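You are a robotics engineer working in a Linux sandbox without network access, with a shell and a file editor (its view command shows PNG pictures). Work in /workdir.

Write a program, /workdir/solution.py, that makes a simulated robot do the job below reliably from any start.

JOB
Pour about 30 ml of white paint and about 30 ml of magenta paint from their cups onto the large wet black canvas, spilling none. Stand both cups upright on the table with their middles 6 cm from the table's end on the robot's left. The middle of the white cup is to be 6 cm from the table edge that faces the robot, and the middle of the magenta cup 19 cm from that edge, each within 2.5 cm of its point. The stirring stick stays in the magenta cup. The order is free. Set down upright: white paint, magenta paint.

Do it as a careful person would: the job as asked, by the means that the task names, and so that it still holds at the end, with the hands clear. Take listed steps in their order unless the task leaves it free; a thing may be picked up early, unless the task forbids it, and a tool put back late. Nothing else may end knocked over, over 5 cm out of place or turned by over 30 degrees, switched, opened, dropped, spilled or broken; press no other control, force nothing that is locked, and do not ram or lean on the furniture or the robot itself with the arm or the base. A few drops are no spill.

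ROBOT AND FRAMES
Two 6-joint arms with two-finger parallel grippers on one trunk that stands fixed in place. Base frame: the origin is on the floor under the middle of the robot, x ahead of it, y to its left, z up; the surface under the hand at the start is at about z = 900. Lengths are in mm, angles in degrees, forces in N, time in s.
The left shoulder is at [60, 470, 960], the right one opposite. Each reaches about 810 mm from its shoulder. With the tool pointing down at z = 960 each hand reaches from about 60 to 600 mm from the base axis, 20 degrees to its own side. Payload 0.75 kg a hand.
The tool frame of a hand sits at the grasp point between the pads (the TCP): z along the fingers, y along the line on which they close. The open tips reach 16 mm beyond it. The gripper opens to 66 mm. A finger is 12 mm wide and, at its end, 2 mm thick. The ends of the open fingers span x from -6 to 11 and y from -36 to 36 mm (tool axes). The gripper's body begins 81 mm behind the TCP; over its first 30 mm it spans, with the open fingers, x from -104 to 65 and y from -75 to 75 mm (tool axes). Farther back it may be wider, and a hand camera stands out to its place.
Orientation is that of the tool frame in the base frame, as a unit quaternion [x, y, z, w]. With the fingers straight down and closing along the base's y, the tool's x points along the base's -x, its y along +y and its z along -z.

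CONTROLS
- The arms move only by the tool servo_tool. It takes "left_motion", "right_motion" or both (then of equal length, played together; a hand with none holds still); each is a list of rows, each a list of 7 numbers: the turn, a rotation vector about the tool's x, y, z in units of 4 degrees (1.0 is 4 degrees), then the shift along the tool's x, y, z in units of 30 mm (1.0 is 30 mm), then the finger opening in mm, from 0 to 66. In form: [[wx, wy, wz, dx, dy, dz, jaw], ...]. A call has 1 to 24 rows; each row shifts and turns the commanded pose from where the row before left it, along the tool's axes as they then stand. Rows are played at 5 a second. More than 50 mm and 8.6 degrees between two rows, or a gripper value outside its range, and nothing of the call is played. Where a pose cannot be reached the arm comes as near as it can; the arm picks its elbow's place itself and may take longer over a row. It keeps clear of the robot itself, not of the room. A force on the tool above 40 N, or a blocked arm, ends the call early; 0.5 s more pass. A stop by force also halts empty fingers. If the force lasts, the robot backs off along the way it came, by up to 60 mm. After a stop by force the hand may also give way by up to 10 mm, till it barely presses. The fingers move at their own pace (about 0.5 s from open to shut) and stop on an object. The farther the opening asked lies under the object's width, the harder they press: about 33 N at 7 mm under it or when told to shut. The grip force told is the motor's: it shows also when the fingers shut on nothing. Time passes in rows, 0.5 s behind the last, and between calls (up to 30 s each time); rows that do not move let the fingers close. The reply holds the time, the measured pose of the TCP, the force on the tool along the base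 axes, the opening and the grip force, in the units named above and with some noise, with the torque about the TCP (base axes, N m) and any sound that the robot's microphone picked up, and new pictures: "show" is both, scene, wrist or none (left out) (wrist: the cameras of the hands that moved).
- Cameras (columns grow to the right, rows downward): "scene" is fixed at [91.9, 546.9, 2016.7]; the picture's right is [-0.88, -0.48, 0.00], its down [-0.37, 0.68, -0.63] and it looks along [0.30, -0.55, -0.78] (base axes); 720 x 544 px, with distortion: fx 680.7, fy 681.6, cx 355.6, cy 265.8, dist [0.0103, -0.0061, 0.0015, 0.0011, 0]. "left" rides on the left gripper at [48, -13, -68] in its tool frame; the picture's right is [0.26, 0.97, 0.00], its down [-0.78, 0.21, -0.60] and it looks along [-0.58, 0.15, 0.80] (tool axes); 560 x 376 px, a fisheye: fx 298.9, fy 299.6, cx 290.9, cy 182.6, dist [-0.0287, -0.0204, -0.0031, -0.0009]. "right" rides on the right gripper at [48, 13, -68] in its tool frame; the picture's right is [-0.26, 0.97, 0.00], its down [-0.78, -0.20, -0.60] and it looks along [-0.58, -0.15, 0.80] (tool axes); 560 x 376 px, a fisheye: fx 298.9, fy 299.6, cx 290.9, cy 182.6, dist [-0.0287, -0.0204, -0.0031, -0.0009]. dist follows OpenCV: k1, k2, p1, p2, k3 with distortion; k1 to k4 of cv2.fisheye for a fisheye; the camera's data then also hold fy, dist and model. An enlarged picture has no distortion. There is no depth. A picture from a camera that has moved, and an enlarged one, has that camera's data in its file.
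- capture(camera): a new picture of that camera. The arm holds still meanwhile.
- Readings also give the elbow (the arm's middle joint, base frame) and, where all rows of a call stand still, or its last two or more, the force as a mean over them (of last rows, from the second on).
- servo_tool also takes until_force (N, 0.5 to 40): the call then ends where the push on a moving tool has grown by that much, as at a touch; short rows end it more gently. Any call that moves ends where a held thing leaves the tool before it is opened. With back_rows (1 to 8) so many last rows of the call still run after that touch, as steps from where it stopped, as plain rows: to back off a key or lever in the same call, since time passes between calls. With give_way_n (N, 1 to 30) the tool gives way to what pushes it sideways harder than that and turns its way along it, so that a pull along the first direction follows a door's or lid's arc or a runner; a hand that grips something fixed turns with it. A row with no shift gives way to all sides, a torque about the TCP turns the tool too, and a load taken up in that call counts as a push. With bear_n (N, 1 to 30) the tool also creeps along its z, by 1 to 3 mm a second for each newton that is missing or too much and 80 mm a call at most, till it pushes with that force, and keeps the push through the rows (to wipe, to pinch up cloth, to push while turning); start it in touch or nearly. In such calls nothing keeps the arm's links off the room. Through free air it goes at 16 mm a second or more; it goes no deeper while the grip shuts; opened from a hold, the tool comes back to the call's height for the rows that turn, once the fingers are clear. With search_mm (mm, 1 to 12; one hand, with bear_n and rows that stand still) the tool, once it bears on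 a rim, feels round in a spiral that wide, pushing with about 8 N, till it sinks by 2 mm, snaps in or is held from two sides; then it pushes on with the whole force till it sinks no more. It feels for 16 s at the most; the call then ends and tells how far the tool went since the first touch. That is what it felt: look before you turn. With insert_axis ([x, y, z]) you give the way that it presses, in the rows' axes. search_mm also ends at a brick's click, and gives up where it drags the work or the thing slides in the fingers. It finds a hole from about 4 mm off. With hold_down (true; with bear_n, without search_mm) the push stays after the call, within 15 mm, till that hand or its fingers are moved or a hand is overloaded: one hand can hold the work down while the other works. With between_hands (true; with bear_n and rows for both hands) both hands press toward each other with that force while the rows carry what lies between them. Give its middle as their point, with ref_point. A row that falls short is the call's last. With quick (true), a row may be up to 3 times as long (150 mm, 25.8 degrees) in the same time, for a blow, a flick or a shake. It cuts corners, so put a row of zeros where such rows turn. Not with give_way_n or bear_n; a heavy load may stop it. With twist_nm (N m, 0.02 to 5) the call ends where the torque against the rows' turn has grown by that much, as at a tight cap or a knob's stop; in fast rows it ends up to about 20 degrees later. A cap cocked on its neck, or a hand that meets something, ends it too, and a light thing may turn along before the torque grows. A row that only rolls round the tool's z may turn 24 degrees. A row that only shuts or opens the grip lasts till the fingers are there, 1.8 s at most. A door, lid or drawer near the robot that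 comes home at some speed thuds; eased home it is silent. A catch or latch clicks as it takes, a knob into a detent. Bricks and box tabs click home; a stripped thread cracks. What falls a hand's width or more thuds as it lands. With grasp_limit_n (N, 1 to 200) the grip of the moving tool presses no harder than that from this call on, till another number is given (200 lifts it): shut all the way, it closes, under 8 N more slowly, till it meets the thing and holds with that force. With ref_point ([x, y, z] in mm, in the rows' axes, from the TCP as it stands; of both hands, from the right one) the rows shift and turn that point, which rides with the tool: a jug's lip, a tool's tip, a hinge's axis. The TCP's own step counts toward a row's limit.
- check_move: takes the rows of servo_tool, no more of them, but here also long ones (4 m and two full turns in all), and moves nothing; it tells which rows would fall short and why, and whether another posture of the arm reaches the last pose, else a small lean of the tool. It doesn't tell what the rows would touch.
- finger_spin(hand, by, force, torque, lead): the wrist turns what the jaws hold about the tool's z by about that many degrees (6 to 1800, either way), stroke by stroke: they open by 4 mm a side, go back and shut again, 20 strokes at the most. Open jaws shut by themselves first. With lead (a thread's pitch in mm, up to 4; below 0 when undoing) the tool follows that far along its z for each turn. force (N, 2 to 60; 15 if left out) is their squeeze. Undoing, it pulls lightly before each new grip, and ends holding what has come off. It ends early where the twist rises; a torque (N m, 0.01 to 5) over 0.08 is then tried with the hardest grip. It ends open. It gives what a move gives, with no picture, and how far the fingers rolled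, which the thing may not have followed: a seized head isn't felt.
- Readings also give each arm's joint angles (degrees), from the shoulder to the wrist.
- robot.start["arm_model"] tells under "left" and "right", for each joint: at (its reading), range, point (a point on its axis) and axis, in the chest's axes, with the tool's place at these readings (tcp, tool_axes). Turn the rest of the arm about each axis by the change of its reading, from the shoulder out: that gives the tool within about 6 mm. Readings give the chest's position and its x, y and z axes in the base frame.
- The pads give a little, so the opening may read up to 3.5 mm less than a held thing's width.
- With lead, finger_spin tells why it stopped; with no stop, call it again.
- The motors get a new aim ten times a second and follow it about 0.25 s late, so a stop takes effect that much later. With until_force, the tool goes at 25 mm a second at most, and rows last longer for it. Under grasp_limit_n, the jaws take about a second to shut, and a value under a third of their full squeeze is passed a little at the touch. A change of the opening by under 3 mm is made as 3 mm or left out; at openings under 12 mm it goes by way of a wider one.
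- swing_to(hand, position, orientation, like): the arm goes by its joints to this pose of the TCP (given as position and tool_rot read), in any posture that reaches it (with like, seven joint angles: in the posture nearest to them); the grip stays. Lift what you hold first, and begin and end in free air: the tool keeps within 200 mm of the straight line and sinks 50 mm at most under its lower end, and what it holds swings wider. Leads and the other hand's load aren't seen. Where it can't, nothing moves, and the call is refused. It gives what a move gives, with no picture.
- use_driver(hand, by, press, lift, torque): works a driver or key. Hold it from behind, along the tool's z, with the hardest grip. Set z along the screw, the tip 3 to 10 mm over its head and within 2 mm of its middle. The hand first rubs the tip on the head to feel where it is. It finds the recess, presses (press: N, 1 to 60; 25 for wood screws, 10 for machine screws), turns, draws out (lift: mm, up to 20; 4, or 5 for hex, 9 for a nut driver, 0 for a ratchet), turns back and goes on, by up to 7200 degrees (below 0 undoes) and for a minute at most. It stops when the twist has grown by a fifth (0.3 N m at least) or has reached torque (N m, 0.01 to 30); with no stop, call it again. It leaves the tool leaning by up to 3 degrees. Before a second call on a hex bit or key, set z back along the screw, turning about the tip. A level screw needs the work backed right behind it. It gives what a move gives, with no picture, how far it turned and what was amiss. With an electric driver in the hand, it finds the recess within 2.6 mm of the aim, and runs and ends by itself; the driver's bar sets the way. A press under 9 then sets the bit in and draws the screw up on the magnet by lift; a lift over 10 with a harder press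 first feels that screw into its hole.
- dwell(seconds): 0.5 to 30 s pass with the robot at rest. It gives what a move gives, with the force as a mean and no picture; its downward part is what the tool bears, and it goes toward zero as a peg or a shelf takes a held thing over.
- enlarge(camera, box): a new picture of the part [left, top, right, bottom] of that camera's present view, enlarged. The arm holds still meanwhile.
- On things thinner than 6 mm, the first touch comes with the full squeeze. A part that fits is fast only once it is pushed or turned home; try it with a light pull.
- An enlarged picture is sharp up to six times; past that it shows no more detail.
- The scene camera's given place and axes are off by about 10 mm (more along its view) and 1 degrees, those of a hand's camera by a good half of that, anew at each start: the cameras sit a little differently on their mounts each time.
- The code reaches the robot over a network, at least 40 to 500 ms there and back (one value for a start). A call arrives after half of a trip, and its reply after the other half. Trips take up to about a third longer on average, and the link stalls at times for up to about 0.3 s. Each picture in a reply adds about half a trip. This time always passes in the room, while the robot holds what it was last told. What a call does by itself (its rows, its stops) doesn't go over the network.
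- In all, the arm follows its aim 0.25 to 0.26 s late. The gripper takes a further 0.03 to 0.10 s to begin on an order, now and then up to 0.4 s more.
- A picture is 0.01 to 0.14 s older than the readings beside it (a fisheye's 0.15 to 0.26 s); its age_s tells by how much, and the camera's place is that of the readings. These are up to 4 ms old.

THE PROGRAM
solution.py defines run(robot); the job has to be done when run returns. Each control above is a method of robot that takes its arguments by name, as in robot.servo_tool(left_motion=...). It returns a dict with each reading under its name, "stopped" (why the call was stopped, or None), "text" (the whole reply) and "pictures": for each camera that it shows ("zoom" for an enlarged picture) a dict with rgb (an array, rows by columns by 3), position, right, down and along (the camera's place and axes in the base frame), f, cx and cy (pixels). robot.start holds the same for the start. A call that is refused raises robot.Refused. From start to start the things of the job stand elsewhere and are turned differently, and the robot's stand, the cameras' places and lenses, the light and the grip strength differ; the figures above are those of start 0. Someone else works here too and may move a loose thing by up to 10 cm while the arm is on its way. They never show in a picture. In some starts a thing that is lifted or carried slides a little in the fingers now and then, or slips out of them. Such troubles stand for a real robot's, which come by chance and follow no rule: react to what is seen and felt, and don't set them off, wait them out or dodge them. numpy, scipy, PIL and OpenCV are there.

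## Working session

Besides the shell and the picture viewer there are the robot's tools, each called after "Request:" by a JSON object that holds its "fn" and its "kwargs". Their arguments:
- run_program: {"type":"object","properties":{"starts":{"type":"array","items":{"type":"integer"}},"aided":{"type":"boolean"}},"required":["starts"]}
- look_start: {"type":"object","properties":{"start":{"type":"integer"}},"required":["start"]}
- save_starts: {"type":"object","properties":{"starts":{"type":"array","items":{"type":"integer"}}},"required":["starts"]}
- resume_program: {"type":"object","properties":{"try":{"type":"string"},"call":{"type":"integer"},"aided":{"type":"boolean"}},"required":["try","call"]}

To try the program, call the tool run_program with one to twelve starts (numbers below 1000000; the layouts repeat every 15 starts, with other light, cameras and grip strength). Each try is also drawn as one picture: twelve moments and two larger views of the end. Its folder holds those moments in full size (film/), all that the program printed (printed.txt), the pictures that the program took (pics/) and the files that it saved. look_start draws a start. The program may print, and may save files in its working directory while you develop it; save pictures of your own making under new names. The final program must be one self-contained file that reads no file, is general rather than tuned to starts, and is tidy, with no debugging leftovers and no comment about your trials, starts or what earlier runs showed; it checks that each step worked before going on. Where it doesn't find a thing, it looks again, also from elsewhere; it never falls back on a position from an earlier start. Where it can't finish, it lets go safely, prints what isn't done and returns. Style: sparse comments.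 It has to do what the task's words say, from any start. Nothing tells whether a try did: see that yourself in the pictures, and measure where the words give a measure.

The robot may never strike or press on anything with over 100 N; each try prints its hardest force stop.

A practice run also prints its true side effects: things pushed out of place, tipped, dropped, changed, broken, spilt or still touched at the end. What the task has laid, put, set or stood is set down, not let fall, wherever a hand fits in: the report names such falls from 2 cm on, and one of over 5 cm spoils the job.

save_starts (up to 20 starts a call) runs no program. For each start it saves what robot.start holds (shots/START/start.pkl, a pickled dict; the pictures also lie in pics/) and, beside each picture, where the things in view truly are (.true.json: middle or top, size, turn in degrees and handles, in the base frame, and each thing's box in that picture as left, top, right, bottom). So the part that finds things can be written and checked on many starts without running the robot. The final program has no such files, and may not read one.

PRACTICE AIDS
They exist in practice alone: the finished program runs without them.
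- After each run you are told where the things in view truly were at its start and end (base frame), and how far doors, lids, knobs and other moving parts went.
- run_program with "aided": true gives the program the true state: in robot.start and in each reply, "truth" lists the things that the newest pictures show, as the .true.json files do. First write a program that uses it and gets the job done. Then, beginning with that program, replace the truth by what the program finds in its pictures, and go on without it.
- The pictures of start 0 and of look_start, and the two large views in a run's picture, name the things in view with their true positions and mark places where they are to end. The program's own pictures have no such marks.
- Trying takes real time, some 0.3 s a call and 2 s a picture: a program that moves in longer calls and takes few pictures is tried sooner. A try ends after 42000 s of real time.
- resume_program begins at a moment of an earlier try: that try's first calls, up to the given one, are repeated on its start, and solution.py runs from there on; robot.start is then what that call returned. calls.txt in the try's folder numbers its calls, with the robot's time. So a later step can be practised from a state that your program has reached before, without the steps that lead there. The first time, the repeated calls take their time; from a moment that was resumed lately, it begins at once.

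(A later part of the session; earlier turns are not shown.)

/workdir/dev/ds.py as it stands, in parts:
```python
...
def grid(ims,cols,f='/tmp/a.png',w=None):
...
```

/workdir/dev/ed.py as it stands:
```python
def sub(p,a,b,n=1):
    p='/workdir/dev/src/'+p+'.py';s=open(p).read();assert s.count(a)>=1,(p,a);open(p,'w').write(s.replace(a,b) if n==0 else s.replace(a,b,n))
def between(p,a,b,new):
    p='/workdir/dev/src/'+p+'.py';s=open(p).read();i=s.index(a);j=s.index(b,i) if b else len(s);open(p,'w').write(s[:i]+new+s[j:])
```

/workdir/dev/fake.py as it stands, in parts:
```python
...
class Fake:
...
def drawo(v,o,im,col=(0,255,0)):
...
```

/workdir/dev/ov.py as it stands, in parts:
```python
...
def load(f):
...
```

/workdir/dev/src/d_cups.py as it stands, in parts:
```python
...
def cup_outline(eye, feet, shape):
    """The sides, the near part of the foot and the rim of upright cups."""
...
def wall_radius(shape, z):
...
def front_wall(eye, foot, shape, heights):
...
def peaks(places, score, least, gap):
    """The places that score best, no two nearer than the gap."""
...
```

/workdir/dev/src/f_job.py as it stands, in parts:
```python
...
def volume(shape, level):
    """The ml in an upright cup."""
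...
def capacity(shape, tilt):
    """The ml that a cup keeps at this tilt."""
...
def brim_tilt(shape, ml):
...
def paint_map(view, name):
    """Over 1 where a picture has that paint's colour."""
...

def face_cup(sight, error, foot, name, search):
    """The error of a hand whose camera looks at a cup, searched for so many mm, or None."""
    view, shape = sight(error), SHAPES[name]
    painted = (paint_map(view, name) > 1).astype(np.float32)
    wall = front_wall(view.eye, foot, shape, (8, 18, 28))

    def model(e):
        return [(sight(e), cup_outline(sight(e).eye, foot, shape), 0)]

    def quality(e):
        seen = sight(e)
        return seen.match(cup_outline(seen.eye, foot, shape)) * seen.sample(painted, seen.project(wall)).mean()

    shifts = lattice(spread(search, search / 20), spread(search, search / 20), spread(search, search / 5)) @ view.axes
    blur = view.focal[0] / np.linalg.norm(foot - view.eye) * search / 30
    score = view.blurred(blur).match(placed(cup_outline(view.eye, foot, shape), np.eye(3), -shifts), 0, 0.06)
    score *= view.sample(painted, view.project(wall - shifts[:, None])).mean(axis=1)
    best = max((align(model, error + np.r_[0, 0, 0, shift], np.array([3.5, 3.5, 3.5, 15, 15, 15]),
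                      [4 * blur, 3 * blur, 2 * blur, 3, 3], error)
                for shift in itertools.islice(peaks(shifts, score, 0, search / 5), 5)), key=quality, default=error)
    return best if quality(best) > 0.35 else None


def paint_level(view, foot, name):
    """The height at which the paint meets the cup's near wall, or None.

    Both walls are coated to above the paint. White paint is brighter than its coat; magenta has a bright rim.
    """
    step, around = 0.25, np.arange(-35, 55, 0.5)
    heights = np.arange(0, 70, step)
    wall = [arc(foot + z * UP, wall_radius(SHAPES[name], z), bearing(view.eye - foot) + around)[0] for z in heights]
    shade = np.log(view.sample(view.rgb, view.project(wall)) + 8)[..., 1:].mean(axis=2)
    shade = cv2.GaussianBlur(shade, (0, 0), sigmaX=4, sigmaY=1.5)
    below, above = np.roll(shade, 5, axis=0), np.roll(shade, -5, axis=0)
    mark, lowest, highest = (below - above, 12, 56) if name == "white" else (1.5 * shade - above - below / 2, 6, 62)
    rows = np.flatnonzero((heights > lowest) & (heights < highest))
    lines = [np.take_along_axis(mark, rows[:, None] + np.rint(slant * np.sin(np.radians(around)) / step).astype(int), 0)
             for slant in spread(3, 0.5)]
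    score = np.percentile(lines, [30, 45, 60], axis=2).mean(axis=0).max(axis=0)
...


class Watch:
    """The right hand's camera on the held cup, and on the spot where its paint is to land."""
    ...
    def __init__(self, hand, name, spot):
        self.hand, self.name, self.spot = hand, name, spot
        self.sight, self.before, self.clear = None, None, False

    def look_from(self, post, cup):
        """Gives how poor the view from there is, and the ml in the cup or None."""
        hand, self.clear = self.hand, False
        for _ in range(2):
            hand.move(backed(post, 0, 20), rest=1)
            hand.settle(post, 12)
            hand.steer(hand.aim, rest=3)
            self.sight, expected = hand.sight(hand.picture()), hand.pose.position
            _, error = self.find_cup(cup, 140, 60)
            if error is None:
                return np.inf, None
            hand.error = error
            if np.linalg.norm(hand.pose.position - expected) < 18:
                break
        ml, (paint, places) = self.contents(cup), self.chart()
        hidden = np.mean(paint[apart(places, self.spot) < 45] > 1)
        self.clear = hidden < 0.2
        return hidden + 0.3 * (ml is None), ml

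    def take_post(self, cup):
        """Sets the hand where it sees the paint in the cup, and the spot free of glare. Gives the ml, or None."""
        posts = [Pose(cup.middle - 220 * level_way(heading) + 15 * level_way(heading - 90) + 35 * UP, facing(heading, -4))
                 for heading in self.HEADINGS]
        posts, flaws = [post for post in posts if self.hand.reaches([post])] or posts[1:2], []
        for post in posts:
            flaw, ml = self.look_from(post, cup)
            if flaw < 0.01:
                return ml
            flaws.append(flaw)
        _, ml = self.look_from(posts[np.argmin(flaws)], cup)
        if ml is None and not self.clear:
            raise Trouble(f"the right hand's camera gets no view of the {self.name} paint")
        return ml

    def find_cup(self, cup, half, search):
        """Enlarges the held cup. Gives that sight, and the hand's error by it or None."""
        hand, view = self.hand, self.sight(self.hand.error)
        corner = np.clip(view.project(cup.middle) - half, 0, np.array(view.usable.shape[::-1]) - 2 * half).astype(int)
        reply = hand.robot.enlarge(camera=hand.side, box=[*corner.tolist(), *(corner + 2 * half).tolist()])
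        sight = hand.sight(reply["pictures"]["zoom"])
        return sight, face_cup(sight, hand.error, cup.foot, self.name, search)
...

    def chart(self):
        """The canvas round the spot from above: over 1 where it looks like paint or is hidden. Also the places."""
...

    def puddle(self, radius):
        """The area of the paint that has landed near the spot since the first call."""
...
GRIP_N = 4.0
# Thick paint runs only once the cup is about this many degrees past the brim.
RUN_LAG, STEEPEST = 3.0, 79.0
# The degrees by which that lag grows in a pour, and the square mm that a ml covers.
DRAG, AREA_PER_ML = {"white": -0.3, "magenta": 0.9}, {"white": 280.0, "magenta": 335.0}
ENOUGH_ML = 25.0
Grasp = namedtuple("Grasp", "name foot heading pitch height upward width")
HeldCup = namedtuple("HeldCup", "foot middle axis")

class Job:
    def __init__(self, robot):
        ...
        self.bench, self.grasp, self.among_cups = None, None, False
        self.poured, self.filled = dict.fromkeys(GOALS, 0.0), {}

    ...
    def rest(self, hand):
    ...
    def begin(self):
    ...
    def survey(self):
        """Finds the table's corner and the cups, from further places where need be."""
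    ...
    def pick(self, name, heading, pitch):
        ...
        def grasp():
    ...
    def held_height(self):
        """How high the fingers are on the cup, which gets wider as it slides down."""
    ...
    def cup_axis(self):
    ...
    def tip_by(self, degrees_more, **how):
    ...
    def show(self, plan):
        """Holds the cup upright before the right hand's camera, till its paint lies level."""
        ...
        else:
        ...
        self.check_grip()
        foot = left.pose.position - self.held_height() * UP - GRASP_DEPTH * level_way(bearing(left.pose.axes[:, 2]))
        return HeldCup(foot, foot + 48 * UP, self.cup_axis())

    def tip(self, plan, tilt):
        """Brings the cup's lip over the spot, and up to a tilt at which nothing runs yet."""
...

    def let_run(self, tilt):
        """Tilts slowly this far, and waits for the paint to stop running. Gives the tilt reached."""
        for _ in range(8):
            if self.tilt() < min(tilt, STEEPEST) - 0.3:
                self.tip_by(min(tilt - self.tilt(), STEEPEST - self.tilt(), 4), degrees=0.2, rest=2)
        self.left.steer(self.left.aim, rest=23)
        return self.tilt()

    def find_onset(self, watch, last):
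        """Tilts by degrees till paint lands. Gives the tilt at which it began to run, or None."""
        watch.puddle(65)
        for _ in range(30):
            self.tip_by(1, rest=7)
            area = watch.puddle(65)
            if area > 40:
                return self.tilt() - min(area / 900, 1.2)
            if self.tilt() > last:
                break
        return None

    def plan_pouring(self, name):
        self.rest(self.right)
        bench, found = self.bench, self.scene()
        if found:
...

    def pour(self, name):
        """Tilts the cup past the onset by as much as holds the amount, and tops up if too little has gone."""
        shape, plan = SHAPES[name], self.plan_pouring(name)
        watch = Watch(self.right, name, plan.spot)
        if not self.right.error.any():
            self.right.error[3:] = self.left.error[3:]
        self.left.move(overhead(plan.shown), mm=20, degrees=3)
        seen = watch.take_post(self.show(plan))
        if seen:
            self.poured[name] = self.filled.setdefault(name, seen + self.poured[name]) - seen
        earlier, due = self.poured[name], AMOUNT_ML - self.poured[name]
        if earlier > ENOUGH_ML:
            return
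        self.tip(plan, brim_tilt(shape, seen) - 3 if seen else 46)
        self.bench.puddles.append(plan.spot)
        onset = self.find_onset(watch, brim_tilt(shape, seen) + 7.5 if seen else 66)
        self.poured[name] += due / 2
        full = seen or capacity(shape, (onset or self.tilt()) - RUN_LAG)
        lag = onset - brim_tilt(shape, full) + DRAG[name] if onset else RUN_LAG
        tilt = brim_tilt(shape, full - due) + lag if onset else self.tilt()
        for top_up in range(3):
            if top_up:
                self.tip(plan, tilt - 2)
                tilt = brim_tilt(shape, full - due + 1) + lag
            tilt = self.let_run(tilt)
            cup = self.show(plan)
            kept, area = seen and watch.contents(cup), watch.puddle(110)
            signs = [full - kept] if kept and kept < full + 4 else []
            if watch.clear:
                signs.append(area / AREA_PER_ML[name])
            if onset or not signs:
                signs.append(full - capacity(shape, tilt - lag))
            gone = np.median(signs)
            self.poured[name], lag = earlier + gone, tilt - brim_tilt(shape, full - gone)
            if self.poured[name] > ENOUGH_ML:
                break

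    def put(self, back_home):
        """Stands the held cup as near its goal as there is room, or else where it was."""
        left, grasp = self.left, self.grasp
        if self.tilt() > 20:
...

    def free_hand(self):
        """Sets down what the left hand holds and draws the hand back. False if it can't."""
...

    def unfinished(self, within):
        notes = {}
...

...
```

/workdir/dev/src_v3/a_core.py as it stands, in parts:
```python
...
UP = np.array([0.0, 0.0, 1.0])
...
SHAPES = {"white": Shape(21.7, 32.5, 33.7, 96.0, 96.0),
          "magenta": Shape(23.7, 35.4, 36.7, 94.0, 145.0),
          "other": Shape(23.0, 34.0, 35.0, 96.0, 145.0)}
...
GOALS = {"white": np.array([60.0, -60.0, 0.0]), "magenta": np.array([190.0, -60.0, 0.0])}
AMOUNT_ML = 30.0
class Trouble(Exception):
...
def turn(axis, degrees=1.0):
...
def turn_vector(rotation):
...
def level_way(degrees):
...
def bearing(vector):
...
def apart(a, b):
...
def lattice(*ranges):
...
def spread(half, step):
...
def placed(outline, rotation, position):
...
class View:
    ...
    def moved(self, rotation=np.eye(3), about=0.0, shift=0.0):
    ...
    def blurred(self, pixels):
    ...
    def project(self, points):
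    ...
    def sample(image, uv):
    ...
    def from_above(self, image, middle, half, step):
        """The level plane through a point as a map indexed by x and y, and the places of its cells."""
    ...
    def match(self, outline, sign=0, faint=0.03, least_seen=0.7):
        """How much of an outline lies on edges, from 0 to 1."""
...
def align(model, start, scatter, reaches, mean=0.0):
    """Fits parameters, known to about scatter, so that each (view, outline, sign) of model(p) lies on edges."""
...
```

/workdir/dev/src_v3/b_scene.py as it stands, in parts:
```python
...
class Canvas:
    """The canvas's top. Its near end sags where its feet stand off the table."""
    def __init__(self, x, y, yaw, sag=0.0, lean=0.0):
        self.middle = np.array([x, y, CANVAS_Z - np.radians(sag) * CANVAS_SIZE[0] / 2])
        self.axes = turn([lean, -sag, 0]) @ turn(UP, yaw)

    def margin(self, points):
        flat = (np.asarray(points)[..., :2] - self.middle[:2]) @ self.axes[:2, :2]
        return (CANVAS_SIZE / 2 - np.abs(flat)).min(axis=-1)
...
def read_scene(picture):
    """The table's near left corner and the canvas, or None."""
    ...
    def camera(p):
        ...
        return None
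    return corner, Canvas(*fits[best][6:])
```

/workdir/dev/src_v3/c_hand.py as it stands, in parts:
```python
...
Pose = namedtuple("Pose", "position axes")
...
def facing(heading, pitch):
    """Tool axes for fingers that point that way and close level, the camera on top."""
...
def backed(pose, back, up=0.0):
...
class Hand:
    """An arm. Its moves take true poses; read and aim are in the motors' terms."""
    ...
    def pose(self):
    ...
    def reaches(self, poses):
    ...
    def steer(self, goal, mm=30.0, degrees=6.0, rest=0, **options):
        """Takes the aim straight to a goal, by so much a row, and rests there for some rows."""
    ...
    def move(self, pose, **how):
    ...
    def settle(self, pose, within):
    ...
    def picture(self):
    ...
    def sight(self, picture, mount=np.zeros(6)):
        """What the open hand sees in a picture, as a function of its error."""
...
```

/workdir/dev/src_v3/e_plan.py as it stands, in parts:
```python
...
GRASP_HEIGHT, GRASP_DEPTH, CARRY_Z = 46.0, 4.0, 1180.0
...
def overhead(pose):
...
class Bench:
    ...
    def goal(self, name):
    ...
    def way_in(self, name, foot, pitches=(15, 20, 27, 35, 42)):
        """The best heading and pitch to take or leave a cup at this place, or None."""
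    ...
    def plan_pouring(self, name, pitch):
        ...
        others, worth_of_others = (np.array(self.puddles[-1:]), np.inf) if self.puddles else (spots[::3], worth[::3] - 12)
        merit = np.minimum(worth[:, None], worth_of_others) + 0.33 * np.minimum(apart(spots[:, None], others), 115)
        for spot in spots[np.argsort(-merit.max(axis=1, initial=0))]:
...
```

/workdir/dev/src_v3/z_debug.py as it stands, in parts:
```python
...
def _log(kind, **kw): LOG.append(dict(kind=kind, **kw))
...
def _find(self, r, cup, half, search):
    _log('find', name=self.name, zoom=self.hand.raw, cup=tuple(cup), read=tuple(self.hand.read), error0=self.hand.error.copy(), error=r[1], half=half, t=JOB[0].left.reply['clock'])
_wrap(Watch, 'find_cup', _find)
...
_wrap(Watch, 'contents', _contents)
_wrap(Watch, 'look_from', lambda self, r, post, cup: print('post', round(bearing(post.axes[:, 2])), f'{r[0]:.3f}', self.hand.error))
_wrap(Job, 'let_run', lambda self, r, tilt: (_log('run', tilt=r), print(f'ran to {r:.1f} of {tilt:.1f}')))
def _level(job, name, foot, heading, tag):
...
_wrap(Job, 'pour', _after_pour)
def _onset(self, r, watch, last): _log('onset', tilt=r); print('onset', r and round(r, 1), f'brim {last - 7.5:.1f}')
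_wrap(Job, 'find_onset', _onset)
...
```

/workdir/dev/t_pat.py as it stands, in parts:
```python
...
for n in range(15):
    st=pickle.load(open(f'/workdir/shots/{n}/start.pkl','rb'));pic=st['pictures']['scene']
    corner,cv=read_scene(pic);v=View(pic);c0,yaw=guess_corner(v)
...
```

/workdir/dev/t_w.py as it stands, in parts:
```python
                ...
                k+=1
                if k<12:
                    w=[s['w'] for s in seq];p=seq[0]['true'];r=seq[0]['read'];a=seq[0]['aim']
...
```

```bash
cd /workdir/dev; sed -i "s/if k<12:/if len(seq)>4:/; s/('013',/('013_start7',/" t_w.py; python t_w.py; cd ../runs; for r in 003_start0 004_start0 006_start0 007_start0 008_start0 010_start0 011_start0 012_start0; do echo == $r $(grep -o "grasp_limit_n=[A-Z_0-9]*" $r/solution.py | sort -u); grep -m8 -A3 "^shut" $r/printed.txt | cut -c1-220 | head -9; done
```

```text
7 1 z 45 pitch 14.8 roll -0.1 g 4.2 3.5 w 50.5 50.5 50.5 50.5 50.5 50.5 .. 50.2 50.5 50.2
7 2 z 44 pitch 14.9 roll 0.3 g 3.1 2.5 w 55.1 55.1 55.1 55.1 55.1 55.1 .. 53.4 55.1 53.9
26 1 z 45 pitch 15.1 roll -0.3 g 4.6 4.5 w 49.7 49.6 49.6 49.6 49.6 49.6 .. 49.4 49.7 49.4
26 2 z 45 pitch 14.8 roll 0.4 g 5.4 5.3 w 53.7 53.6 53.6 53.6 53.6 53.6 .. 53.6 53.7 53.6
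34 1 z 45 pitch 15.3 roll 0.0 g 4.3 4.5 w 49.4 49.4 49.4 49.4 49.4 49.4 .. 49.4 49.4 49.4
34 2 z 44 pitch 15.3 roll 0.1 g 2.8 3.3 w 54.8 53.7 53.7 53.7 53.7 53.7 .. 53.7 54.8 53.7
11 1 z 45 pitch 15.2 roll -0.0 g 4.6 2.7 w 49.9 51.7 51.7 51.7 51.7 51.7 .. 49.9 51.7 51.0
11 2 z 47 pitch 15.0 roll -0.2 g 4.2 3.2 w 49.4 49.4 50.2 50.2 50.2 50.2 .. 49.4 50.2 49.9
11 3 z 44 pitch 15.0 roll -0.2 g 3.4 2.7 w 54.6 54.3 54.3 54.3 54.3 54.3 .. 54.3 54.6 54.3
11 4 z 45 pitch 14.8 roll -0.3 g 2.8 2.8 w 55.1 54.9 54.9 54.9 54.9 54.9 .. 54.9 55.1 54.9
61 1 z 45 pitch 15.0 roll -0.1 g 5.5 4.2 w 49.9 49.9 49.9 49.9 49.9 49.9 .. 49.4 49.9 49.4
61 2 z 46 pitch 14.6 roll -0.1 g 3.9 2.4 w 54.2 57.0 57.0 57.0 57.0 57.0 .. 54.2 57.1 56.0
61 3 z 45 pitch 14.6 roll -0.2 g 3.4 4.0 w 53.8 53.6 53.6 53.6 53.6 53.6 .. 53.6 53.8 53.6
61 4 z 45 pitch 15.0 roll -0.3 g 2.4 5.2 w 54.7 53.4 53.4 53.4 53.4 53.4 .. 53.1 54.7 53.1
61 5 z 45 pitch 15.2 roll -0.0 g 2.6 3.8 w 54.9 53.8 53.8 53.6 53.6 53.6 .. 53.3 54.9 53.4
61 6 z 45 pitch 15.2 roll 0.1 g 2.8 3.2 w 54.9 53.8 53.8 53.3 53.4 53.4 .. 53.0 54.9 53.0
61 7 z 46 pitch 15.0 roll -0.3 g 4.5 4.3 w 53.3 53.3 53.3 53.3 53.3 53.3 .. 52.8 53.3 53.0
61 8 z 44 pitch 15.3 roll 0.1 g 2.4 4.4 w 54.2 54.2 52.6 52.6 52.6 52.6 .. 51.8 54.2 51.8
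== 003_start0 grasp_limit_n=10
shut t 13.0 p [413.1 201.5 939.6] err [-0.4  1.  -1.5] rot [ 0.3  0.1 -0.1] F [-5.9, 1.1, 3.9] w 49.0 7.9 q [11.5, 23.6, 0.0, 118.1, 92.4, 74.9, 39.1]
clock: 13.0
left_position: [413.1, 201.5, 939.6]
left_tool_rot: [-0.543, 0.543, -0.452, -0.454]
== 004_start0 grasp_limit_n=10
shut t 13.4 p [413.9 201.7 940.4] err [ 0.1  1.1 -0.6] rot [ 0.4  0.1 -0.1] F [-7.5, 2.0, 4.4] w 49.2 8.0 q [11.4, 23.5, 0.0, 117.9, 92.4, 74.8, 39.3]
up t 16.4 p [ 416.8  201.  1076.4] err [  3.    0.4 -14.6] rot [0.8 1.8 0.2] F [1.2, -0.4, -9.0] w 49.1 8.1 q [11.5, 7.3, 0.0, 109.7, 85.3, 75.0, 66.5]
{'name': 'white paint cup', 'centre': [416.0, 202.0, 1083.0], 'size': [66.0, 66.0, 96.0], 'yaw': -62.0, 'tilt': 2, 'foot_top_z': [1034.0, 1133.0]}
obs [ 410.5 -150.  1128.2] [[-0.5 -0.9  0.1]
--
shut t 81.0 p [557.7 165.4 940.1] err [-0.8  3.  -2.9] rot [ 0.4  0.2 -0.2] F [-5.3, 2.5, 4.6] w 53.8 8.4 q [12.3, 44.7, 0.0, 76.5, 87.1, 74.4, 60.5]
up t 84.0 p [ 564.3  162.5 1064.5] err [  5.8   0.1 -28.5] rot [1.1 2.7 0.2] F [0.4, -0.5, -9.0] w 53.8 8.8 q [12.4, 36.0, 0.0, 66.4, 81.6, 76.0, 82.4]
{'name': 'magenta paint cup', 'centre': [564.0, 162.0, 1071.0], 'size': [72.0, 72.0, 94.0], 'yaw': 88.0, 'tilt': 3, 'foot_top_z': [1022.0, 1120.0]}
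obs [ 540.5  -60.  1128.2] [[-0.5 -0.9  0.1]
== 006_start0
== 007_start0 grasp_limit_n=12
shut t 18.7 p [417.5 200.  956.1] err [-1.3  0.9  0.5] rot [0.3 0.2 0.1] F [-5.6, 2.4, 1.7] w 51.1 10.2 q [17.0, 11.2, 0.0, 130.0, 110.6, 55.2, 37.5]
up t 22.1 p [ 421.9  199.2 1110.7] err [  3.1   0.1 -14.9] rot [1.3 1.8 0.4] F [1.0, -0.6, -8.6] w 51.0 9.4 q [17.1, -6.4, 0.0, 115.1, 83.5, 50.2, 80.6]
{'name': 'white paint cup', 'centre': [420.0, 203.0, 1102.0], 'size': [66.0, 66.0, 96.0], 'yaw': -61.0, 'tilt': 2, 'foot_top_z': [1053.0, 1152.0]}
over t 30.9 p [ 574.7  -36.3 1041.2] err [  4.9  -0.2 -23.8] rot [ 1.4  1.7 -0.3] F [14.3, -9.9, -2.9] w 50.9 9.7 q [39.1, 41.3, 0.0, 60.5, 85.7, 20.2, 44.6]
== 008_start0 grasp_limit_n=12
shut t 18.1 p [413.9 198.3 947.5] err [-2.5 -0.9  0.5] rot [ 0.4  0.2 -0.4] F [-5.9, 3.0, 2.3] w 49.1 10.2 q [17.3, 12.4, 0.0, 130.7, 111.7, 55.9, 35.4]
up t 21.5 p [ 418.4  199.1 1101.6] err [  2.   -0.1 -15.4] rot [1.3 1.8 0.2] F [2.6, -0.8, -9.2] w 49.1 10.0 q [17.2, -6.3, 0.0, 116.8, 84.9, 50.1, 78.2]
{'name': 'white paint cup', 'centre': [416.0, 202.0, 1102.0], 'size': [66.0, 66.0, 96.0], 'yaw': -61.0, 'tilt': 2, 'foot_top_z': [1052.0, 1151.0]}
over t 30.5 p [ 578.8  -34.6 1058.8] err [  3.3  -0.6 -16.2] rot [ 1.2  0.9 -0.2] F [7.0, -3.8, 0.2] w 49.1 9.9 q [38.7, 40.9, 0.0, 58.3, 80.4, 20.7, 49.9]
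--
shut t 121.2 p [560.2 162.8 946.7] err [-0.2  0.6 -0.3] rot [0.4 0.2 0. ] F [-6.9, 2.2, 3.6] w 53.8 9.8 q [16.2, 32.8, 0.0, 94.1, 99.5, 52.2, 54.9]
up t 124.5 p [ 566.2  160.6 1090.1] err [  5.8  -1.6 -26.9] rot [ 1.1  2.5 -0. ] F [0.5, -1.1, -8.3] w 53.6 9.8 q [16.2, 22.3, 0.0, 80.7, 78.6, 52.5, 88.4]
{'name': 'magenta paint cup', 'centre': [564.0, 164.0, 1090.0], 'size': [72.0, 72.0, 94.0], 'yaw': 91.0, 'tilt': 2, 'foot_top_z': [1041.0, 1140.0]}
over t 132.8 p [ 625.8  -11.9 1036.6] err [  4.1   6.7 -38.4] rot [ 2.2  2.4 -0.1] F [22.6, -13.6, -4.5] w 53.6 9.8 q [33.9, 48.7, 0.0, 47.0, 70.8, 26.5, 59.8]
== 010_start0 grasp_limit_n=4
== 011_start0 grasp_limit_n=4
shut t 22.3 p [560.  164.4 946.1] err [-0.5  2.1 -0.9] rot [ 0.5  0.1 -0. ] F [-7.3, 2.9, 3.4] w 55.8 3.8 q [16.6, 32.0, 0.0, 95.8, 101.8, 50.4, 53.3]
up t 25.8 p [ 567.7  162.3 1110.1] err [  7.2   0.  -26.9] rot [1.3 2.4 0. ] F [2.2, -1.5, -8.2] w 55.8 4.2 q [16.6, 20.5, 0.0, 79.4, 76.0, 50.8, 92.8]
{'name': 'magenta paint cup', 'centre': [566.0, 164.0, 1111.0], 'size': [72.0, 72.0, 94.0], 'yaw': 91.0, 'tilt': 1, 'foot_top_z': [1063.0, 1160.0]}
over t 33.8 p [ 598.7   -1.8 1060.9] err [  2.8  -0.1 -19.1] rot [ 1.2  1.6 -0.2] F [8.1, -4.9, -2.1] w 55.8 3.8 q [35.3, 39.3, 0.0, 60.4, 81.0, 22.0, 49.3]
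== 012_start0 grasp_limit_n=GRIP_N
```

```bash
cd /workdir/dev; python - <<'E'
from ed import *
between('f_job','def face_cup(','def paint_level(','''def face_cup(sight, error, cup, name, search):
    """Finds a held cup within so many mm, though it may have swung between the pads.

    Gives the error of the hand that looks, and its view as if the cup were upright; or None, None.
    """
    start, shape = sight(error), SHAPES[name]
    painted = (paint_map(start, name) > 1).astype(np.float32)
    wall = front_wall(start.eye, cup.foot, shape, (8, 18, 28))

    def upright(p):
        return sight(p[:6]).moved(turn(cup.hinge, p[6]), cup.middle)

    def model(p):
        view = upright(p)
        return [(view, cup_outline(view.eye, cup.foot, shape), 0)]

    def rate(view, shifts=np.zeros((1, 3)), faint=0.03):
        outline = placed(cup_outline(view.eye, cup.foot, shape), np.eye(3), -shifts)
        return view.match(outline, 0, faint) * view.sample(painted, view.project(wall - shifts[:, None])).mean(axis=1)

    shifts = lattice(spread(search, search / 18), spread(search, search / 18), spread(search, search / 3)) @ start.axes
    blur = start.focal[0] / np.linalg.norm(cup.foot - start.eye) * search / 30
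    mean, fits = np.r_[error, 0], []
    for swing in spread(12, 6):
        score = rate(upright(np.r_[error, swing]).blurred(blur), shifts @ turn(cup.hinge, -swing), 0.06)
        fits += [align(model, mean + np.r_[0, 0, 0, shift, swing], np.array([3.5, 3.5, 3.5, 15, 15, 15, 8]),
                       [4 * blur, 3 * blur, 2 * blur, 3, 3], mean)
                 for shift in itertools.islice(peaks(shifts, score, 0.1, search / 4), 2)]
    best = max(fits, key=lambda p: rate(upright(p))[0], default=mean)
    return (best[:6], upright(best)) if rate(upright(best))[0] > 0.33 else (None, None)


''')
between('f_job','    def look_from(self','    def chart(self)','''    def look_from(self, post, cup):
        """Takes the hand there, and notes how much of the spot is hidden by glare or older paint."""
        hand, self.hidden = self.hand, np.inf
        for _ in range(2):
            hand.move(backed(post, 0, 20), rest=1)
            hand.settle(post, 12)
            hand.steer(hand.aim, rest=3)
            self.sight, expected = hand.sight(hand.picture()), hand.pose.position
            error, _ = self.find_cup(cup, 140, 60)
            if error is None:
                return
            hand.error = error
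            if np.linalg.norm(hand.pose.position - expected) < 18:
                break
        paint, places = self.chart()
        self.hidden = np.mean(paint[apart(places, self.spot) < 45] > 1)

    def take_post(self, cup):
        """Sets the hand where it sees the cup, and the most of the spot."""
        posts = [Pose(cup.middle - 220 * level_way(heading) + 15 * level_way(heading - 90) + 35 * UP, facing(heading, -4))
                 for heading in self.HEADINGS]
        posts, flaws = [post for post in posts if self.hand.reaches([post])] or posts[1:2], []
        for post in posts:
            self.look_from(post, cup)
            if self.hidden < 0.02:
                return
            flaws.append(self.hidden)
        self.look_from(posts[np.argmin(flaws)], cup)
        if self.hidden > 0.6:
            raise Trouble(f"the right hand's camera gets no view of where the {self.name} paint would land")

    def find_cup(self, cup, half, search):
        hand, view = self.hand, self.sight(self.hand.error)
        corner = np.clip(view.project(cup.middle) - half, 0, np.array(view.usable.shape[::-1]) - 2 * half).astype(int)
        reply = hand.robot.enlarge(camera=hand.side, box=[*corner.tolist(), *(corner + 2 * half).tolist()])
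        return face_cup(hand.sight(reply["pictures"]["zoom"]), hand.error, cup, self.name, search)

    def contents(self, cup):
        """The ml in the held cup, or None."""
        shape = SHAPES[self.name]
        for half, search in ((85, 20), (120, 40)):
            _, view = self.find_cup(cup, half, search)
            level = view and paint_level(view, cup.foot, self.name)
            if level:
                lean = cup.axis @ level_way(bearing(view.eye - cup.foot))
                return volume(shape, level - lean * wall_radius(shape, level))
        return None

''')
sub('f_job','self.sight, self.before, self.clear = None, None, False','self.sight, self.before, self.hidden = None, None, np.inf')
sub('f_job','''# Thick paint runs only once the cup is about this many degrees past the brim.
RUN_LAG, STEEPEST = 3.0, 79.0
''','''# No paint runs below the first tilt, and the cups are not tipped beyond the second.
DRY_TILT, STEEPEST = 44.0, 83.0
# Thick paint runs only once the cup is about this many degrees past the brim.
RUN_LAG = 3.0
''')
sub('f_job','{"white": -0.3, "magenta": 0.9}, {"white": 280.0, "magenta": 335.0}','{"white": 0.2, "magenta": 1.0}, {"white": 280.0, "magenta": 335.0}')
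sub('f_job','"foot middle axis")','"foot middle axis hinge")')
sub('f_job','self.poured, self.filled = dict.fromkeys(GOALS, 0.0), {}','self.poured, self.pending = dict.fromkeys(GOALS, 0.0), set(GOALS)')
sub('f_job','''        foot = left.pose.position - self.held_height() * UP - GRASP_DEPTH * level_way(bearing(left.pose.axes[:, 2]))
        return HeldCup(foot, foot + 48 * UP, self.cup_axis())
''','''        middle = left.pose.position - GRASP_DEPTH * level_way(bearing(left.pose.axes[:, 2]))
        return HeldCup(middle - self.held_height() * UP, middle, self.cup_axis(), left.pose.axes[:, 1])
''')
between('f_job','    def let_run(self','    def plan_pouring(self','''    def let_run(self, tilt):
        """Tilts slowly this far, and waits for the paint to stop running."""
        tilt = min(tilt, STEEPEST)
        for _ in range(8):
            if self.tilt() < tilt - 0.3:
                self.tip_by(min(tilt - self.tilt(), 4), degrees=0.2, rest=2)
        self.left.steer(self.left.aim, rest=23)

    def find_onset(self, watch, brim):
        """Tilts by steps, fine ones near the brim, till paint lands. Gives the tilt at which it began, or None."""
        first, last = (brim - 3, brim + 8) if brim else (DRY_TILT, 75)
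        watch.puddle(65)
        for _ in range(40):
            step = np.clip(first - self.tilt(), 1, 3)
            self.tip_by(step, degrees=1.5, rest=7)
            area = watch.puddle(65)
            if area > 40:
                return self.tilt() - min(area / 900, step + 0.2)
            if self.tilt() > min(last, STEEPEST):
                break
        return None

''')
between('f_job','    def pour(self','    def put(self','''    def pour(self, name):
        """Tilts the cup past the onset by as much as holds the amount, and tops up if too little has gone."""
        shape, plan = SHAPES[name], self.plan_pouring(name)
        watch = Watch(self.right, name, plan.spot)
        self.bench.puddles.append(plan.spot)
        if not self.right.error.any():
            self.right.error[3:] = self.left.error[3:]
        self.left.move(overhead(plan.shown), mm=20, degrees=3)
        cup = self.show(plan)
        watch.take_post(cup)
        seen = watch.contents(cup)
        self.tip(plan, DRY_TILT)
        onset = self.find_onset(watch, seen and brim_tilt(shape, seen))
        if seen and onset and onset < brim_tilt(shape, seen) - 4:
            seen = None
        earlier, due = self.poured[name], AMOUNT_ML - self.poured[name]
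        full = seen or capacity(shape, (onset or self.tilt()) - RUN_LAG)
        lag = onset - brim_tilt(shape, full) + DRAG[name] if onset else RUN_LAG
        tilt = brim_tilt(shape, full - due) + lag if onset else self.tilt()
        for top_up in range(3):
            if top_up:
                self.tip(plan, tilt - 2)
                tilt = brim_tilt(shape, full - due + 1) + lag
            try:
                self.let_run(tilt)
            finally:
                tilt = self.tilt()
                tipped_out = full - capacity(shape, tilt - lag)
                self.poured[name] = max(self.poured[name], earlier + tipped_out)
            cup = self.show(plan)
            kept, area = seen and watch.contents(cup), watch.puddle(110)
            # The level, the puddle and the tilt each tell what has gone, and any one of them may mislead.
            signs = [full - kept] if kept and kept < full + 4 else []
            if watch.hidden < 0.2:
                signs.append(area / AREA_PER_ML[name])
            if onset or not signs:
                signs.append(tipped_out)
            gone = np.median(signs)
            self.poured[name], lag = earlier + gone, tilt - brim_tilt(shape, full - gone)
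            if self.poured[name] > ENOUGH_ML:
                break
        self.pending.discard(name)

''')
between('f_job','    def unfinished(self',None,'''    def in_place(self, name, within):
        foot = self.bench.cups.get(name) if self.bench else None
        return foot is not None and apart(foot, self.bench.goal(name)) <= within

    def serve(self):
        """Takes up one cup that needs it, and pours from it if that is due. False if there is none."""
        if self.bench is None:
            self.begin()
        self.survey()
        for name in GOALS:
            due = name in self.pending and self.poured[name] <= ENOUGH_ML
            if name in self.bench.cups and (due or not self.in_place(name, 15)):
                way = self.bench.way_in(name, self.bench.cups[name])
                if way:
                    self.pick(name, *way)
                    if due and way[1] < 25:
                        self.pour(name)
                    return True
        return False

    def report(self):
        for name in GOALS:
            if self.poured[name] <= ENOUGH_ML:
                print(f"Not done: only {self.poured[name]:.0f} ml of the {name} paint are poured")
            if not self.in_place(name, 25):
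                print(f"Not done: the {name} cup is not seen to stand at its place")


def run(robot):
    job = Job(robot)
    for _ in range(8):
        try:
            if not job.serve():
                job.rest(job.right)
                break
        except Trouble as trouble:
            print(trouble)
        if not job.free_hand():
            print("Not done: the left hand could not be freed")
            break
    job.report()
''')
# older paint on the canvas
sub('b_scene','''        self.axes = turn([lean, -sag, 0]) @ turn(UP, yaw)
''','''        self.axes = turn([lean, -sag, 0]) @ turn(UP, yaw)
        # Where it already bears colour, from its middle.
        self.painted = np.zeros((0, 3))
''')
sub('b_scene','''    return corner, Canvas(*fits[best][6:])
''','''    canvas = Canvas(*fits[best][6:])
    colours, places = camera(fits[best]).from_above(view.colour, canvas.middle, 380, 8)
    canvas.painted = places[(np.ptp(colours, axis=2) > 0.35) & (canvas.margin(places) > 30)] - canvas.middle
    return corner, canvas
''')
sub('e_plan','''        merit = np.minimum(worth[:, None], worth_of_others)''','''        if name == "white":
            # It would not show on the older paint.
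            bare = apart(spots[:, None], self.canvas.middle + self.canvas.painted).min(axis=1, initial=100)
            worth = worth - 0.5 * (100 - bare)
        merit = np.minimum(worth[:, None], worth_of_others)''')
sub('z_debug',"error=r[1], half","error=r[0], half")
sub('z_debug',"f'{r[0]:.3f}'","f'{self.hidden:.3f}'")
sub('z_debug',"lambda self, r, tilt: (_log('run', tilt=r), print(f'ran to {r:.1f} of {tilt:.1f}'))","lambda self, r, tilt: (_log('run', tilt=self.tilt()), print(f'ran to {self.tilt():.1f} of {tilt:.1f} w {self.left.width - self.grasp.width:.1f}'))")
sub('z_debug',"def _onset(self, r, watch, last): _log('onset', tilt=r); print('onset', r and round(r, 1), f'brim {last - 7.5:.1f}')","def _onset(self, r, watch, brim): _log('onset', tilt=r); print('onset', r and round(r, 1), 'brim', brim and round(brim, 1))")
E
cat > t_face.py <<'E'
from rp import *
import pickle, multiprocessing as mp, time
S=[(r,e) for r,e in pickle.load(open('finds.pkl','rb')) if e['t']<460 and r[:3]!='016']
def one(i):
    run,e=S[i];h=Hand(Fake(int(run.split('start')[1])%15),'right');h.read=Pose(*e['read']);s=h.sight(e['zoom']);f,m,ax=e['cup'][:3];n=e['name']
    cup=HeldCup(f,m,ax,level_way(bearing(f-np.array([60,470,0]))-24-90));t=time.time()
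    er,v=face_cup(s,e['error0'],cup,n,{140:60,85:20,120:40}[e['half']]);t=time.time()-t
    if er is None:return f"{run[9:]} {n[0]} {e['half']} t{e['t']:.0f} None"
    q=v.match(cup_outline(v.eye,f,SHAPES[n]));sw=turn_vector(v.axes.T@s(er).axes)@cup.hinge
    return f"{run[9:]} {n[0]} {e['half']} t{e['t']:.0f} q{q:.2f} sw {sw:.0f} l {paint_level(v,f,n)} {er.round().astype(int)} {t:.0f}s"
if __name__=='__main__':
    with mp.Pool(2) as p:R=p.map(one,[i for i in range(len(S)) if S[i][1]['half']!=120])
    for a,b in zip(R[::2],R[1::2]+['']):print(a.ljust(66),b)
E
time python t_face.py; python t_plan.py | cut -c1-175
```

```text
35 w 140 t58 q0.76 sw 3 l 46.25 [-5  2  1  1 14 -6] 3s             35 w 140 t58 q0.72 sw 5 l 46.25 [ -3   2   0   2  13 -24] 3s
35 w 85 t58 q0.69 sw 3 l 47.0 [-5  2  0  2 14 -5] 3s               35 w 140 t58 q0.64 sw 3 l 46.25 [-5  3  1 -1  8 -1] 3s
35 w 85 t58 q0.63 sw 2 l 46.5 [-6  3  1 -1  9  9] 3s               35 w 85 t140 q0.64 sw 3 l 34.0 [-6  3  1 -1  9 10] 2s
35 m 140 t219 q0.71 sw -5 l 52.5 [-6  2  0  0  4  5] 3s            35 m 85 t219 q0.67 sw -5 l 51.0 [-5  3  0  0  4 -4] 3s
35 m 85 t291 q0.63 sw -2 l 42.5 [-5  1  0  0 12 -4] 3s             46 w 140 t55 q0.70 sw -6 l 40.25 [-1  1  0 -8  1  3] 3s
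46 w 85 t55 q0.70 sw -0 l 41.0 [-1  3  0 -8  8  1] 3s              46 w 85 t130 q0.68 sw -1 l None [-1  2  0 -8  8  2] 3s
46 m 140 t203 q0.69 sw -7 l 47.25 [ 0  1  0 -7 -5  1] 3s           46 m 85 t203 q0.60 sw 2 l 49.75 [-2  2  0 -7 11  5] 3s
46 m 85 t270 q0.63 sw -5 l 38.5 [-1  2  0 -7 -5  5] 3s             46 m 85 t310 q0.66 sw -5 l 36.75 [-1  2  0 -7  3  4] 3s
48 w 140 t52 q0.73 sw -7 l 48.5 [  1  -2   0 -14  -6   7] 3s       48 w 140 t52 q0.75 sw -1 l 49.5 [  2  -1  -1 -15   0  -6] 3s
48 w 85 t52 q0.74 sw -0 l 49.0 [  4  -1  -1 -15  -2 -15] 2s        48 w 85 t122 q0.70 sw -1 l 33.5 [  4  -1   0 -15   1 -17] 3s
48 m 140 t191 q0.70 sw -1 l 48.0 [  4  -1   0 -16   0 -16] 3s      48 m 85 t191 q0.68 sw -1 l 47.75 [  5  -1   0 -16  -1 -22] 3s
48 m 85 t257 q0.67 sw -1 l 37.25 [  5  -1   0 -16  -1 -22] 3s      49 w 140 t55 q0.69 sw 2 l 51.0 [  2   3   0  13 -31  13] 3s
49 w 140 t55 q0.72 sw 0 l 51.5 [  0   3   0  13 -28  28] 3s        49 w 85 t55 q0.73 sw 0 l 51.25 [  0   3   0  13 -31  31] 3s
49 w 140 t55 q0.54 sw -1 l None [ 1  3 -1 23 -4 31] 3s             49 w 85 t55 q0.70 sw 0 l 51.75 [  0   3   0  13 -28  38] 3s
49 w 140 t55 q0.72 sw -11 l 46.75 [ -1   4   0  13 -34  30] 3s     49 w 85 t55 q0.70 sw -0 l 51.25 [  0   3   0  13 -32  27] 3s
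49 w 140 t55 q0.76 sw 1 l 51.25 [  1   3   0  14 -31  30] 3s       49 w 85 t55 q0.76 sw 0 l 51.25 [  0   3   0  14 -31  34] 3s
49 w 140 t55 q0.73 sw 0 l 51.5 [  1   3   0  15 -28  35] 3s        49 w 85 t55 q0.71 sw 0 l 51.75 [  0   3   0  14 -29  37] 3s
49 w 85 t156 q0.70 sw -0 l 38.75 [  0   3   0  15 -27  36] 3s      49 m 140 t229 q0.73 sw -6 l 50.5 [  0   2   0  15 -43  33] 3s
49 m 85 t229 q0.70 sw -5 l 49.75 [  1   4   0  15 -39  25] 3s      49 m 85 t286 q0.61 sw -5 l None [  1   3   0  15 -42  24] 3s
50 w 140 t51 q0.77 sw 4 l 47.0 [-3  2  1 -6  6  0] 3s              50 w 140 t51 q0.75 sw 5 l 47.25 [ -2   3   1  -5   7 -10] 3s
50 w 85 t51 q0.75 sw 3 l 47.25 [-4  2  1 -5  6  4] 3s              50 w 140 t51 q0.64 sw 4 l 47.5 [-4  3  2 -8  2  8] 3s
50 w 85 t51 q0.65 sw 0 l 46.5 [-6  2  2 -9  2 20] 3s               50 w 85 t123 q0.65 sw 4 l 34.25 [-6  2  2 -9  2 23] 3s
50 m 140 t190 q0.65 sw -7 l 45.0 [ -6   1   1  -6 -17  18] 3s      50 m 85 t190 q0.62 sw -5 l 45.25 [ -5   1   1  -6 -19   9] 3s
50 m 85 t260 q0.60 sw -5 l None [ -5   1   1  -6 -22   8] 3s       51 w 140 t50 q0.66 sw 0 l 46.25 [-2  0  0  2 38 -2] 3s
51 w 85 t50 q0.65 sw -6 l 44.5 [ -1  -1   0   2  33 -10] 4s        51 w 85 t114 q0.61 sw -0 l 34.0 [-1  1  0  2 38 -8] 3s
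51 m 140 t180 q0.69 sw -9 l 50.5 [  0  -1   0   3  28 -10] 4s      51 m 85 t180 q0.65 sw -7 l 51.75 [-1  0  0  3 25 -4] 3s
51 m 85 t245 q0.65 sw -4 l None [-1  1  0  2 32 -3] 3s             54 w 140 t50 q0.77 sw -1 l 41.0 [  0   1   0 -13  10   8] 3s
54 w 85 t50 q0.74 sw -0 l 41.0 [  1   1   0 -13   9   1] 3s        54 w 140 t50 q0.74 sw -1 l 40.75 [  2   2   0 -10  16   4] 3s
54 w 85 t50 q0.72 sw -0 l 41.75 [  3   2   0 -10  15   1] 3s       54 w 140 t50 q0.73 sw -0 l 41.0 [  2   2   0 -11  11   0] 3s
54 w 85 t50 q0.72 sw -0 l 41.0 [  2   2   0 -11  11  -2] 3s        54 w 140 t50 q0.74 sw -0 l 41.0 [  2   2   0 -11  12  -2] 3s
54 w 85 t50 q0.71 sw 0 l 41.25 [  2   2   0 -11  11  -4] 3s        54 w 85 t141 q0.66 sw -2 l 25.25 [  3   1   0 -11  10  -5] 3s
54 m 140 t210 q0.68 sw -7 l None [  3   2   0 -10  16  -6] 3s      54 m 85 t210 q0.61 sw -6 l None [  5   2   0 -10  11 -17] 3s
54 m 140 t210 q0.64 sw -7 l None [  7   3   0  -7  15 -13] 3s      54 m 140 t210 q0.53 sw -8 l None [  7   3   0 -23 -21  -5] 4s
54 m 85 t210 None                                                  54 m 85 t293 None
56 w 140 t61 q0.74 sw 0 l 45.0 [ 1  0 -1 15  4  8] 3s              56 w 85 t61 q0.74 sw -0 l 45.0 [ 1  0 -1 15  4  9] 3s
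56 w 85 t132 q0.73 sw -0 l 31.5 [ 1  0 -1 15  4  9] 3s             56 m 140 t208 q0.71 sw 1 l 46.25 [ 0  0 -1 15  6  8] 3s
56 m 85 t208 q0.66 sw -7 l 45.0 [ 1 -1 -1 16 -8 12] 3s             56 m 85 t282 q0.64 sw -0 l None [ 0 -1 -1 15  4 14] 3s
61 w 140 t54 q0.73 sw 3 l 40.75 [ -2   3   0 -15   4   5] 3s       61 w 85 t54 q0.65 sw 1 l 40.5 [ -3   2   0 -15   4  16] 3s
61 w 85 t118 q0.70 sw -5 l 28.0 [ -2   1   0 -15  -2  15] 3s       61 w 85 t158 q0.66 sw -4 l None [ -2   1   0 -15  -1  15] 3s
61 m 140 t231 q0.64 sw -7 l None [ -3   4   0 -15   8  12] 3s      61 m 85 t231 q0.56 sw -7 l None [ -3   4   0 -14 -24  13] 3s
61 m 140 t231 q0.47 sw -9 l None [ -2   4   1 -27 -28  15] 3s      61 m 140 t231 q0.50 sw -8 l None [  0   5   1 -30 -34   2] 3s
61 m 85 t231 None                                                  61 m 85 t301 None
61 m 85 t340 None                                                  61 m 85 t380 None
61 m 140 t451 q0.67 sw -8 l 18.75 [  0   2  -1 -24 -13  -1] 3s     61 m 140 t451 q0.69 sw -8 l 19.25 [  1   3  -1 -24 -16  -5] 3s
61 m 85 t451 q0.65 sw -0 l 20.75 [  0   2  -1 -25  -4  -4] 3s      61 m 140 t451 q0.66 sw 1 l 21.25 [  1   4   0 -25   2  -1] 3s
61 m 85 t451 q0.62 sw -1 l 21.25 [  0   2   0 -27  -2   6] 3s      61 m 140 t451 q0.70 sw -7 l None [ -1   3  -1 -19  -8   3] 3s
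61 m 85 t451 q0.64 sw -6 l 19.5 [  0   3  -1 -19  -8  -2] 3s       61 m 140 t451 q0.66 sw -9 l 19.5 [  1   0   0 -27 -17  -2] 3s
61 m 85 t451 q0.66 sw -0 l 21.0 [  0   2   0 -25  -2   3] 3s       61 m 140 t451 q0.68 sw -8 l None [  1  -1   0 -27 -14   0] 3s
61 m 85 t451 q0.63 sw -0 l 21.25 [ -2   2   0 -25   3  14] 3s      
0 yyyyy w -70 [ 520. -103.] m116/116 r735 h-65 z1050 sh30,1100 ov10,-6 room14 yyNy put0 | m -70 [584. -31.] m126/126 r725 h-58 z1050 sh65,1100 ov-27,-43 room66 yyNy put0 | sep
1 yyyyy w -70 [ 414. -168.] m114/114 r730 h-81 z1050 sh65,1100 ov-22,-38 room49 yyyy put0 | m -70 [ 502. -111.] m126/126 r730 h-67 z1050 sh65,1100 ov-22,-38 room73 yyyy put0 |
2 yyyyy w -70 [ 492. -131.] m108/108 r740 h-68 z1050 sh65,1100 ov-19,-35 room27 yyyy put0 | m -70 [ 422. -164.] m124/124 r730 h-74 z1050 sh65,1100 ov-22,-38 room70 yyyy put0 |
3 yyyyy w -50 [ 452. -157.] m123/106 r740 h-72 z1050 sh65,1100 ov-19,-35 room33 yyyy put0 | m -70 [ 397. -177.] m138/121 r730 h-76 z1050 sh65,1100 ov-22,-38 room58 yyyy put0 |
4 yyyyy w -70 [ 393. -191.] m147/124 r740 h-77 z1050 sh65,1100 ov-19,-35 room41 yyyy put0 | m -70 [450. -87.] m152/152 r680 h-75 z1050 sh65,1100 ov-65,-82 room48 yyyy put0 | s
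5 yyyNy w -50 [ 399. -182.] m134/112 r735 h-76 z1050 sh65,1100 ov-24,-40 room52 yyyy put0 | m -70 [ 447. -149.] m144/127 r730 h-72 z1050 sh65,1100 ov-22,-38 room63 yyyy put0 |
6 yyyyy w -85 [ 523. -107.] m121/121 r740 h-65 z1050 sh30,1100 ov15,-2 room15 yyNy put0 | m -70 [ 422. -163.] m149/126 r730 h-74 z1050 sh65,1100 ov-22,-38 room41 yyyy put0 | s
7 yyyyy w -70 [ 408. -177.] m144/122 r735 h-76 z1050 sh65,1100 ov-24,-40 room41 yyyy put0 | m -70 [464. -77.] m158/141 r680 h-74 z1050 sh65,1100 ov-65,-82 room49 yyyy put0 | s
8 yyyyy w -70 [560. -76.] m119/119 r740 h-62 z1050 sh30,1100 ov15,-1 room18 yyNy put0 | m -70 [ 448. -100.] m126/126 r690 h-76 z1050 sh65,1100 ov-56,-72 room73 yyyy put0 | sep
9 yyyNy w -70 [577. -52.] m148/131 r735 h-59 z1050 sh65,1100 ov-24,-40 room19 yyNy put0 | m -70 [464. -77.] m166/147 r680 h-74 z1050 sh65,1100 ov-65,-82 room45 yyyy put0 | sep
10 yyyyy w -80 [ 476. -141.] m120/120 r740 h-70 z1050 sh65,1100 ov-19,-35 room34 yyyy put0 | m -70 [526. -39.] m128/128 r690 h-68 z1050 sh65,1100 ov-56,-72 room65 yyNy put0 | 
11 yyyyy w -75 [511. -91.] m112/112 r720 h-59 z1050 sh65,1135 ov-45,-45 room18 yyNy put0 | m -70 [517. -99.] m118/118 r730 h-65 z1050 sh65,1100 ov-22,-38 room79 yyyy put0 | se
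12 yyyyy w -70 [ 466. -143.] m144/121 r735 h-70 z1050 sh65,1100 ov-24,-40 room41 yyyy put0 | m -70 [513. -37.] m128/128 r680 h-68 z1050 sh65,1100 ov-65,-82 room18 yyNy put0 | 
13 yyyyy w -90 [ 515. -113.] m110/110 r740 h-66 z1050 sh65,1100 ov-19,-35 room16 yyNy put0 | m -70 [ 471. -133.] m123/123 r730 h-70 z1050 sh65,1100 ov-22,-38 room78 yyyy put0 
14 yyyyy w -55 [ 424. -168.] m114/114 r735 h-74 z1050 sh65,1100 ov-24,-40 room50 yyyy put0 | m -70 [ 463. -139.] m123/123 r730 h-70 z1050 sh65,1100 ov-22,-38 room59 yyyy put0 
real	2m35.154s
user	4m26.558s
sys	0m24.417s
```

```bash
cd /workdir/dev; cat > zf4.py <<'E'
from rp import *
import pickle
S=pickle.load(open('finds.pkl','rb'));ims=[]
def pick(n,k):return [[(r,e) for r,e in S if r[-2:]==n and e['name']=='magenta'][i] for i in k]
for run,e in pick('61',[0,1,3])+pick('54',[0,1,3])+pick('50',[0,1,2])+pick('49',[1]):
    h=Hand(Fake(int(run.split('start')[1])%15),'right');h.read=Pose(*e['read']);s=h.sight(e['zoom']);f,m,ax=e['cup'][:3];n=e['name']
    cup=HeldCup(f,m,ax,level_way(bearing(f-np.array([60,470,0]))-24-90))
    er,v=face_cup(s,e['error0'],cup,n,{140:60,85:20,120:40}[e['half']])
    im=np.clip(v.colour*220,0,255).astype(np.uint8).copy();drawo(v,cup_outline(v.eye,f,SHAPES[n]),im,(0,255,0))
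    u=v.project(m).astype(int);w=int(17000/e['half']);im=np.pad(im,((300,300),(300,300),(0,0)))[u[1]+300-w:u[1]+300+w,u[0]+300-w:u[0]+300+w]
    im=cv2.resize(im,(380,380));cv2.putText(im,f"{run[9:]} {e['half']} t{e['t']:.0f}",(3,15),0,.5,(255,255,0));ims.append(im)
grid(ims,5)
for n in (9,7,10,1):
    c,cv=read_scene(pickle.load(open(f'/workdir/shots/{n}/start.pkl','rb'))['pictures']['scene']);print(n,len(cv.painted),(cv.middle+cv.painted).mean(0).round() if len(cv.painted) else '',np.ptp(cv.painted,axis=0) if len(cv.painted) else '')
E
python zf4.py
```

```text
9 102 [673. -94. 931.] [136. 152.   0.]
7 100 [ 491. -212.  949.] [136. 152.   0.]
10 99 [728. -90. 949.] [136. 144.   0.]
1 105 [ 656. -136.  938.] [136. 160.   0.]
```

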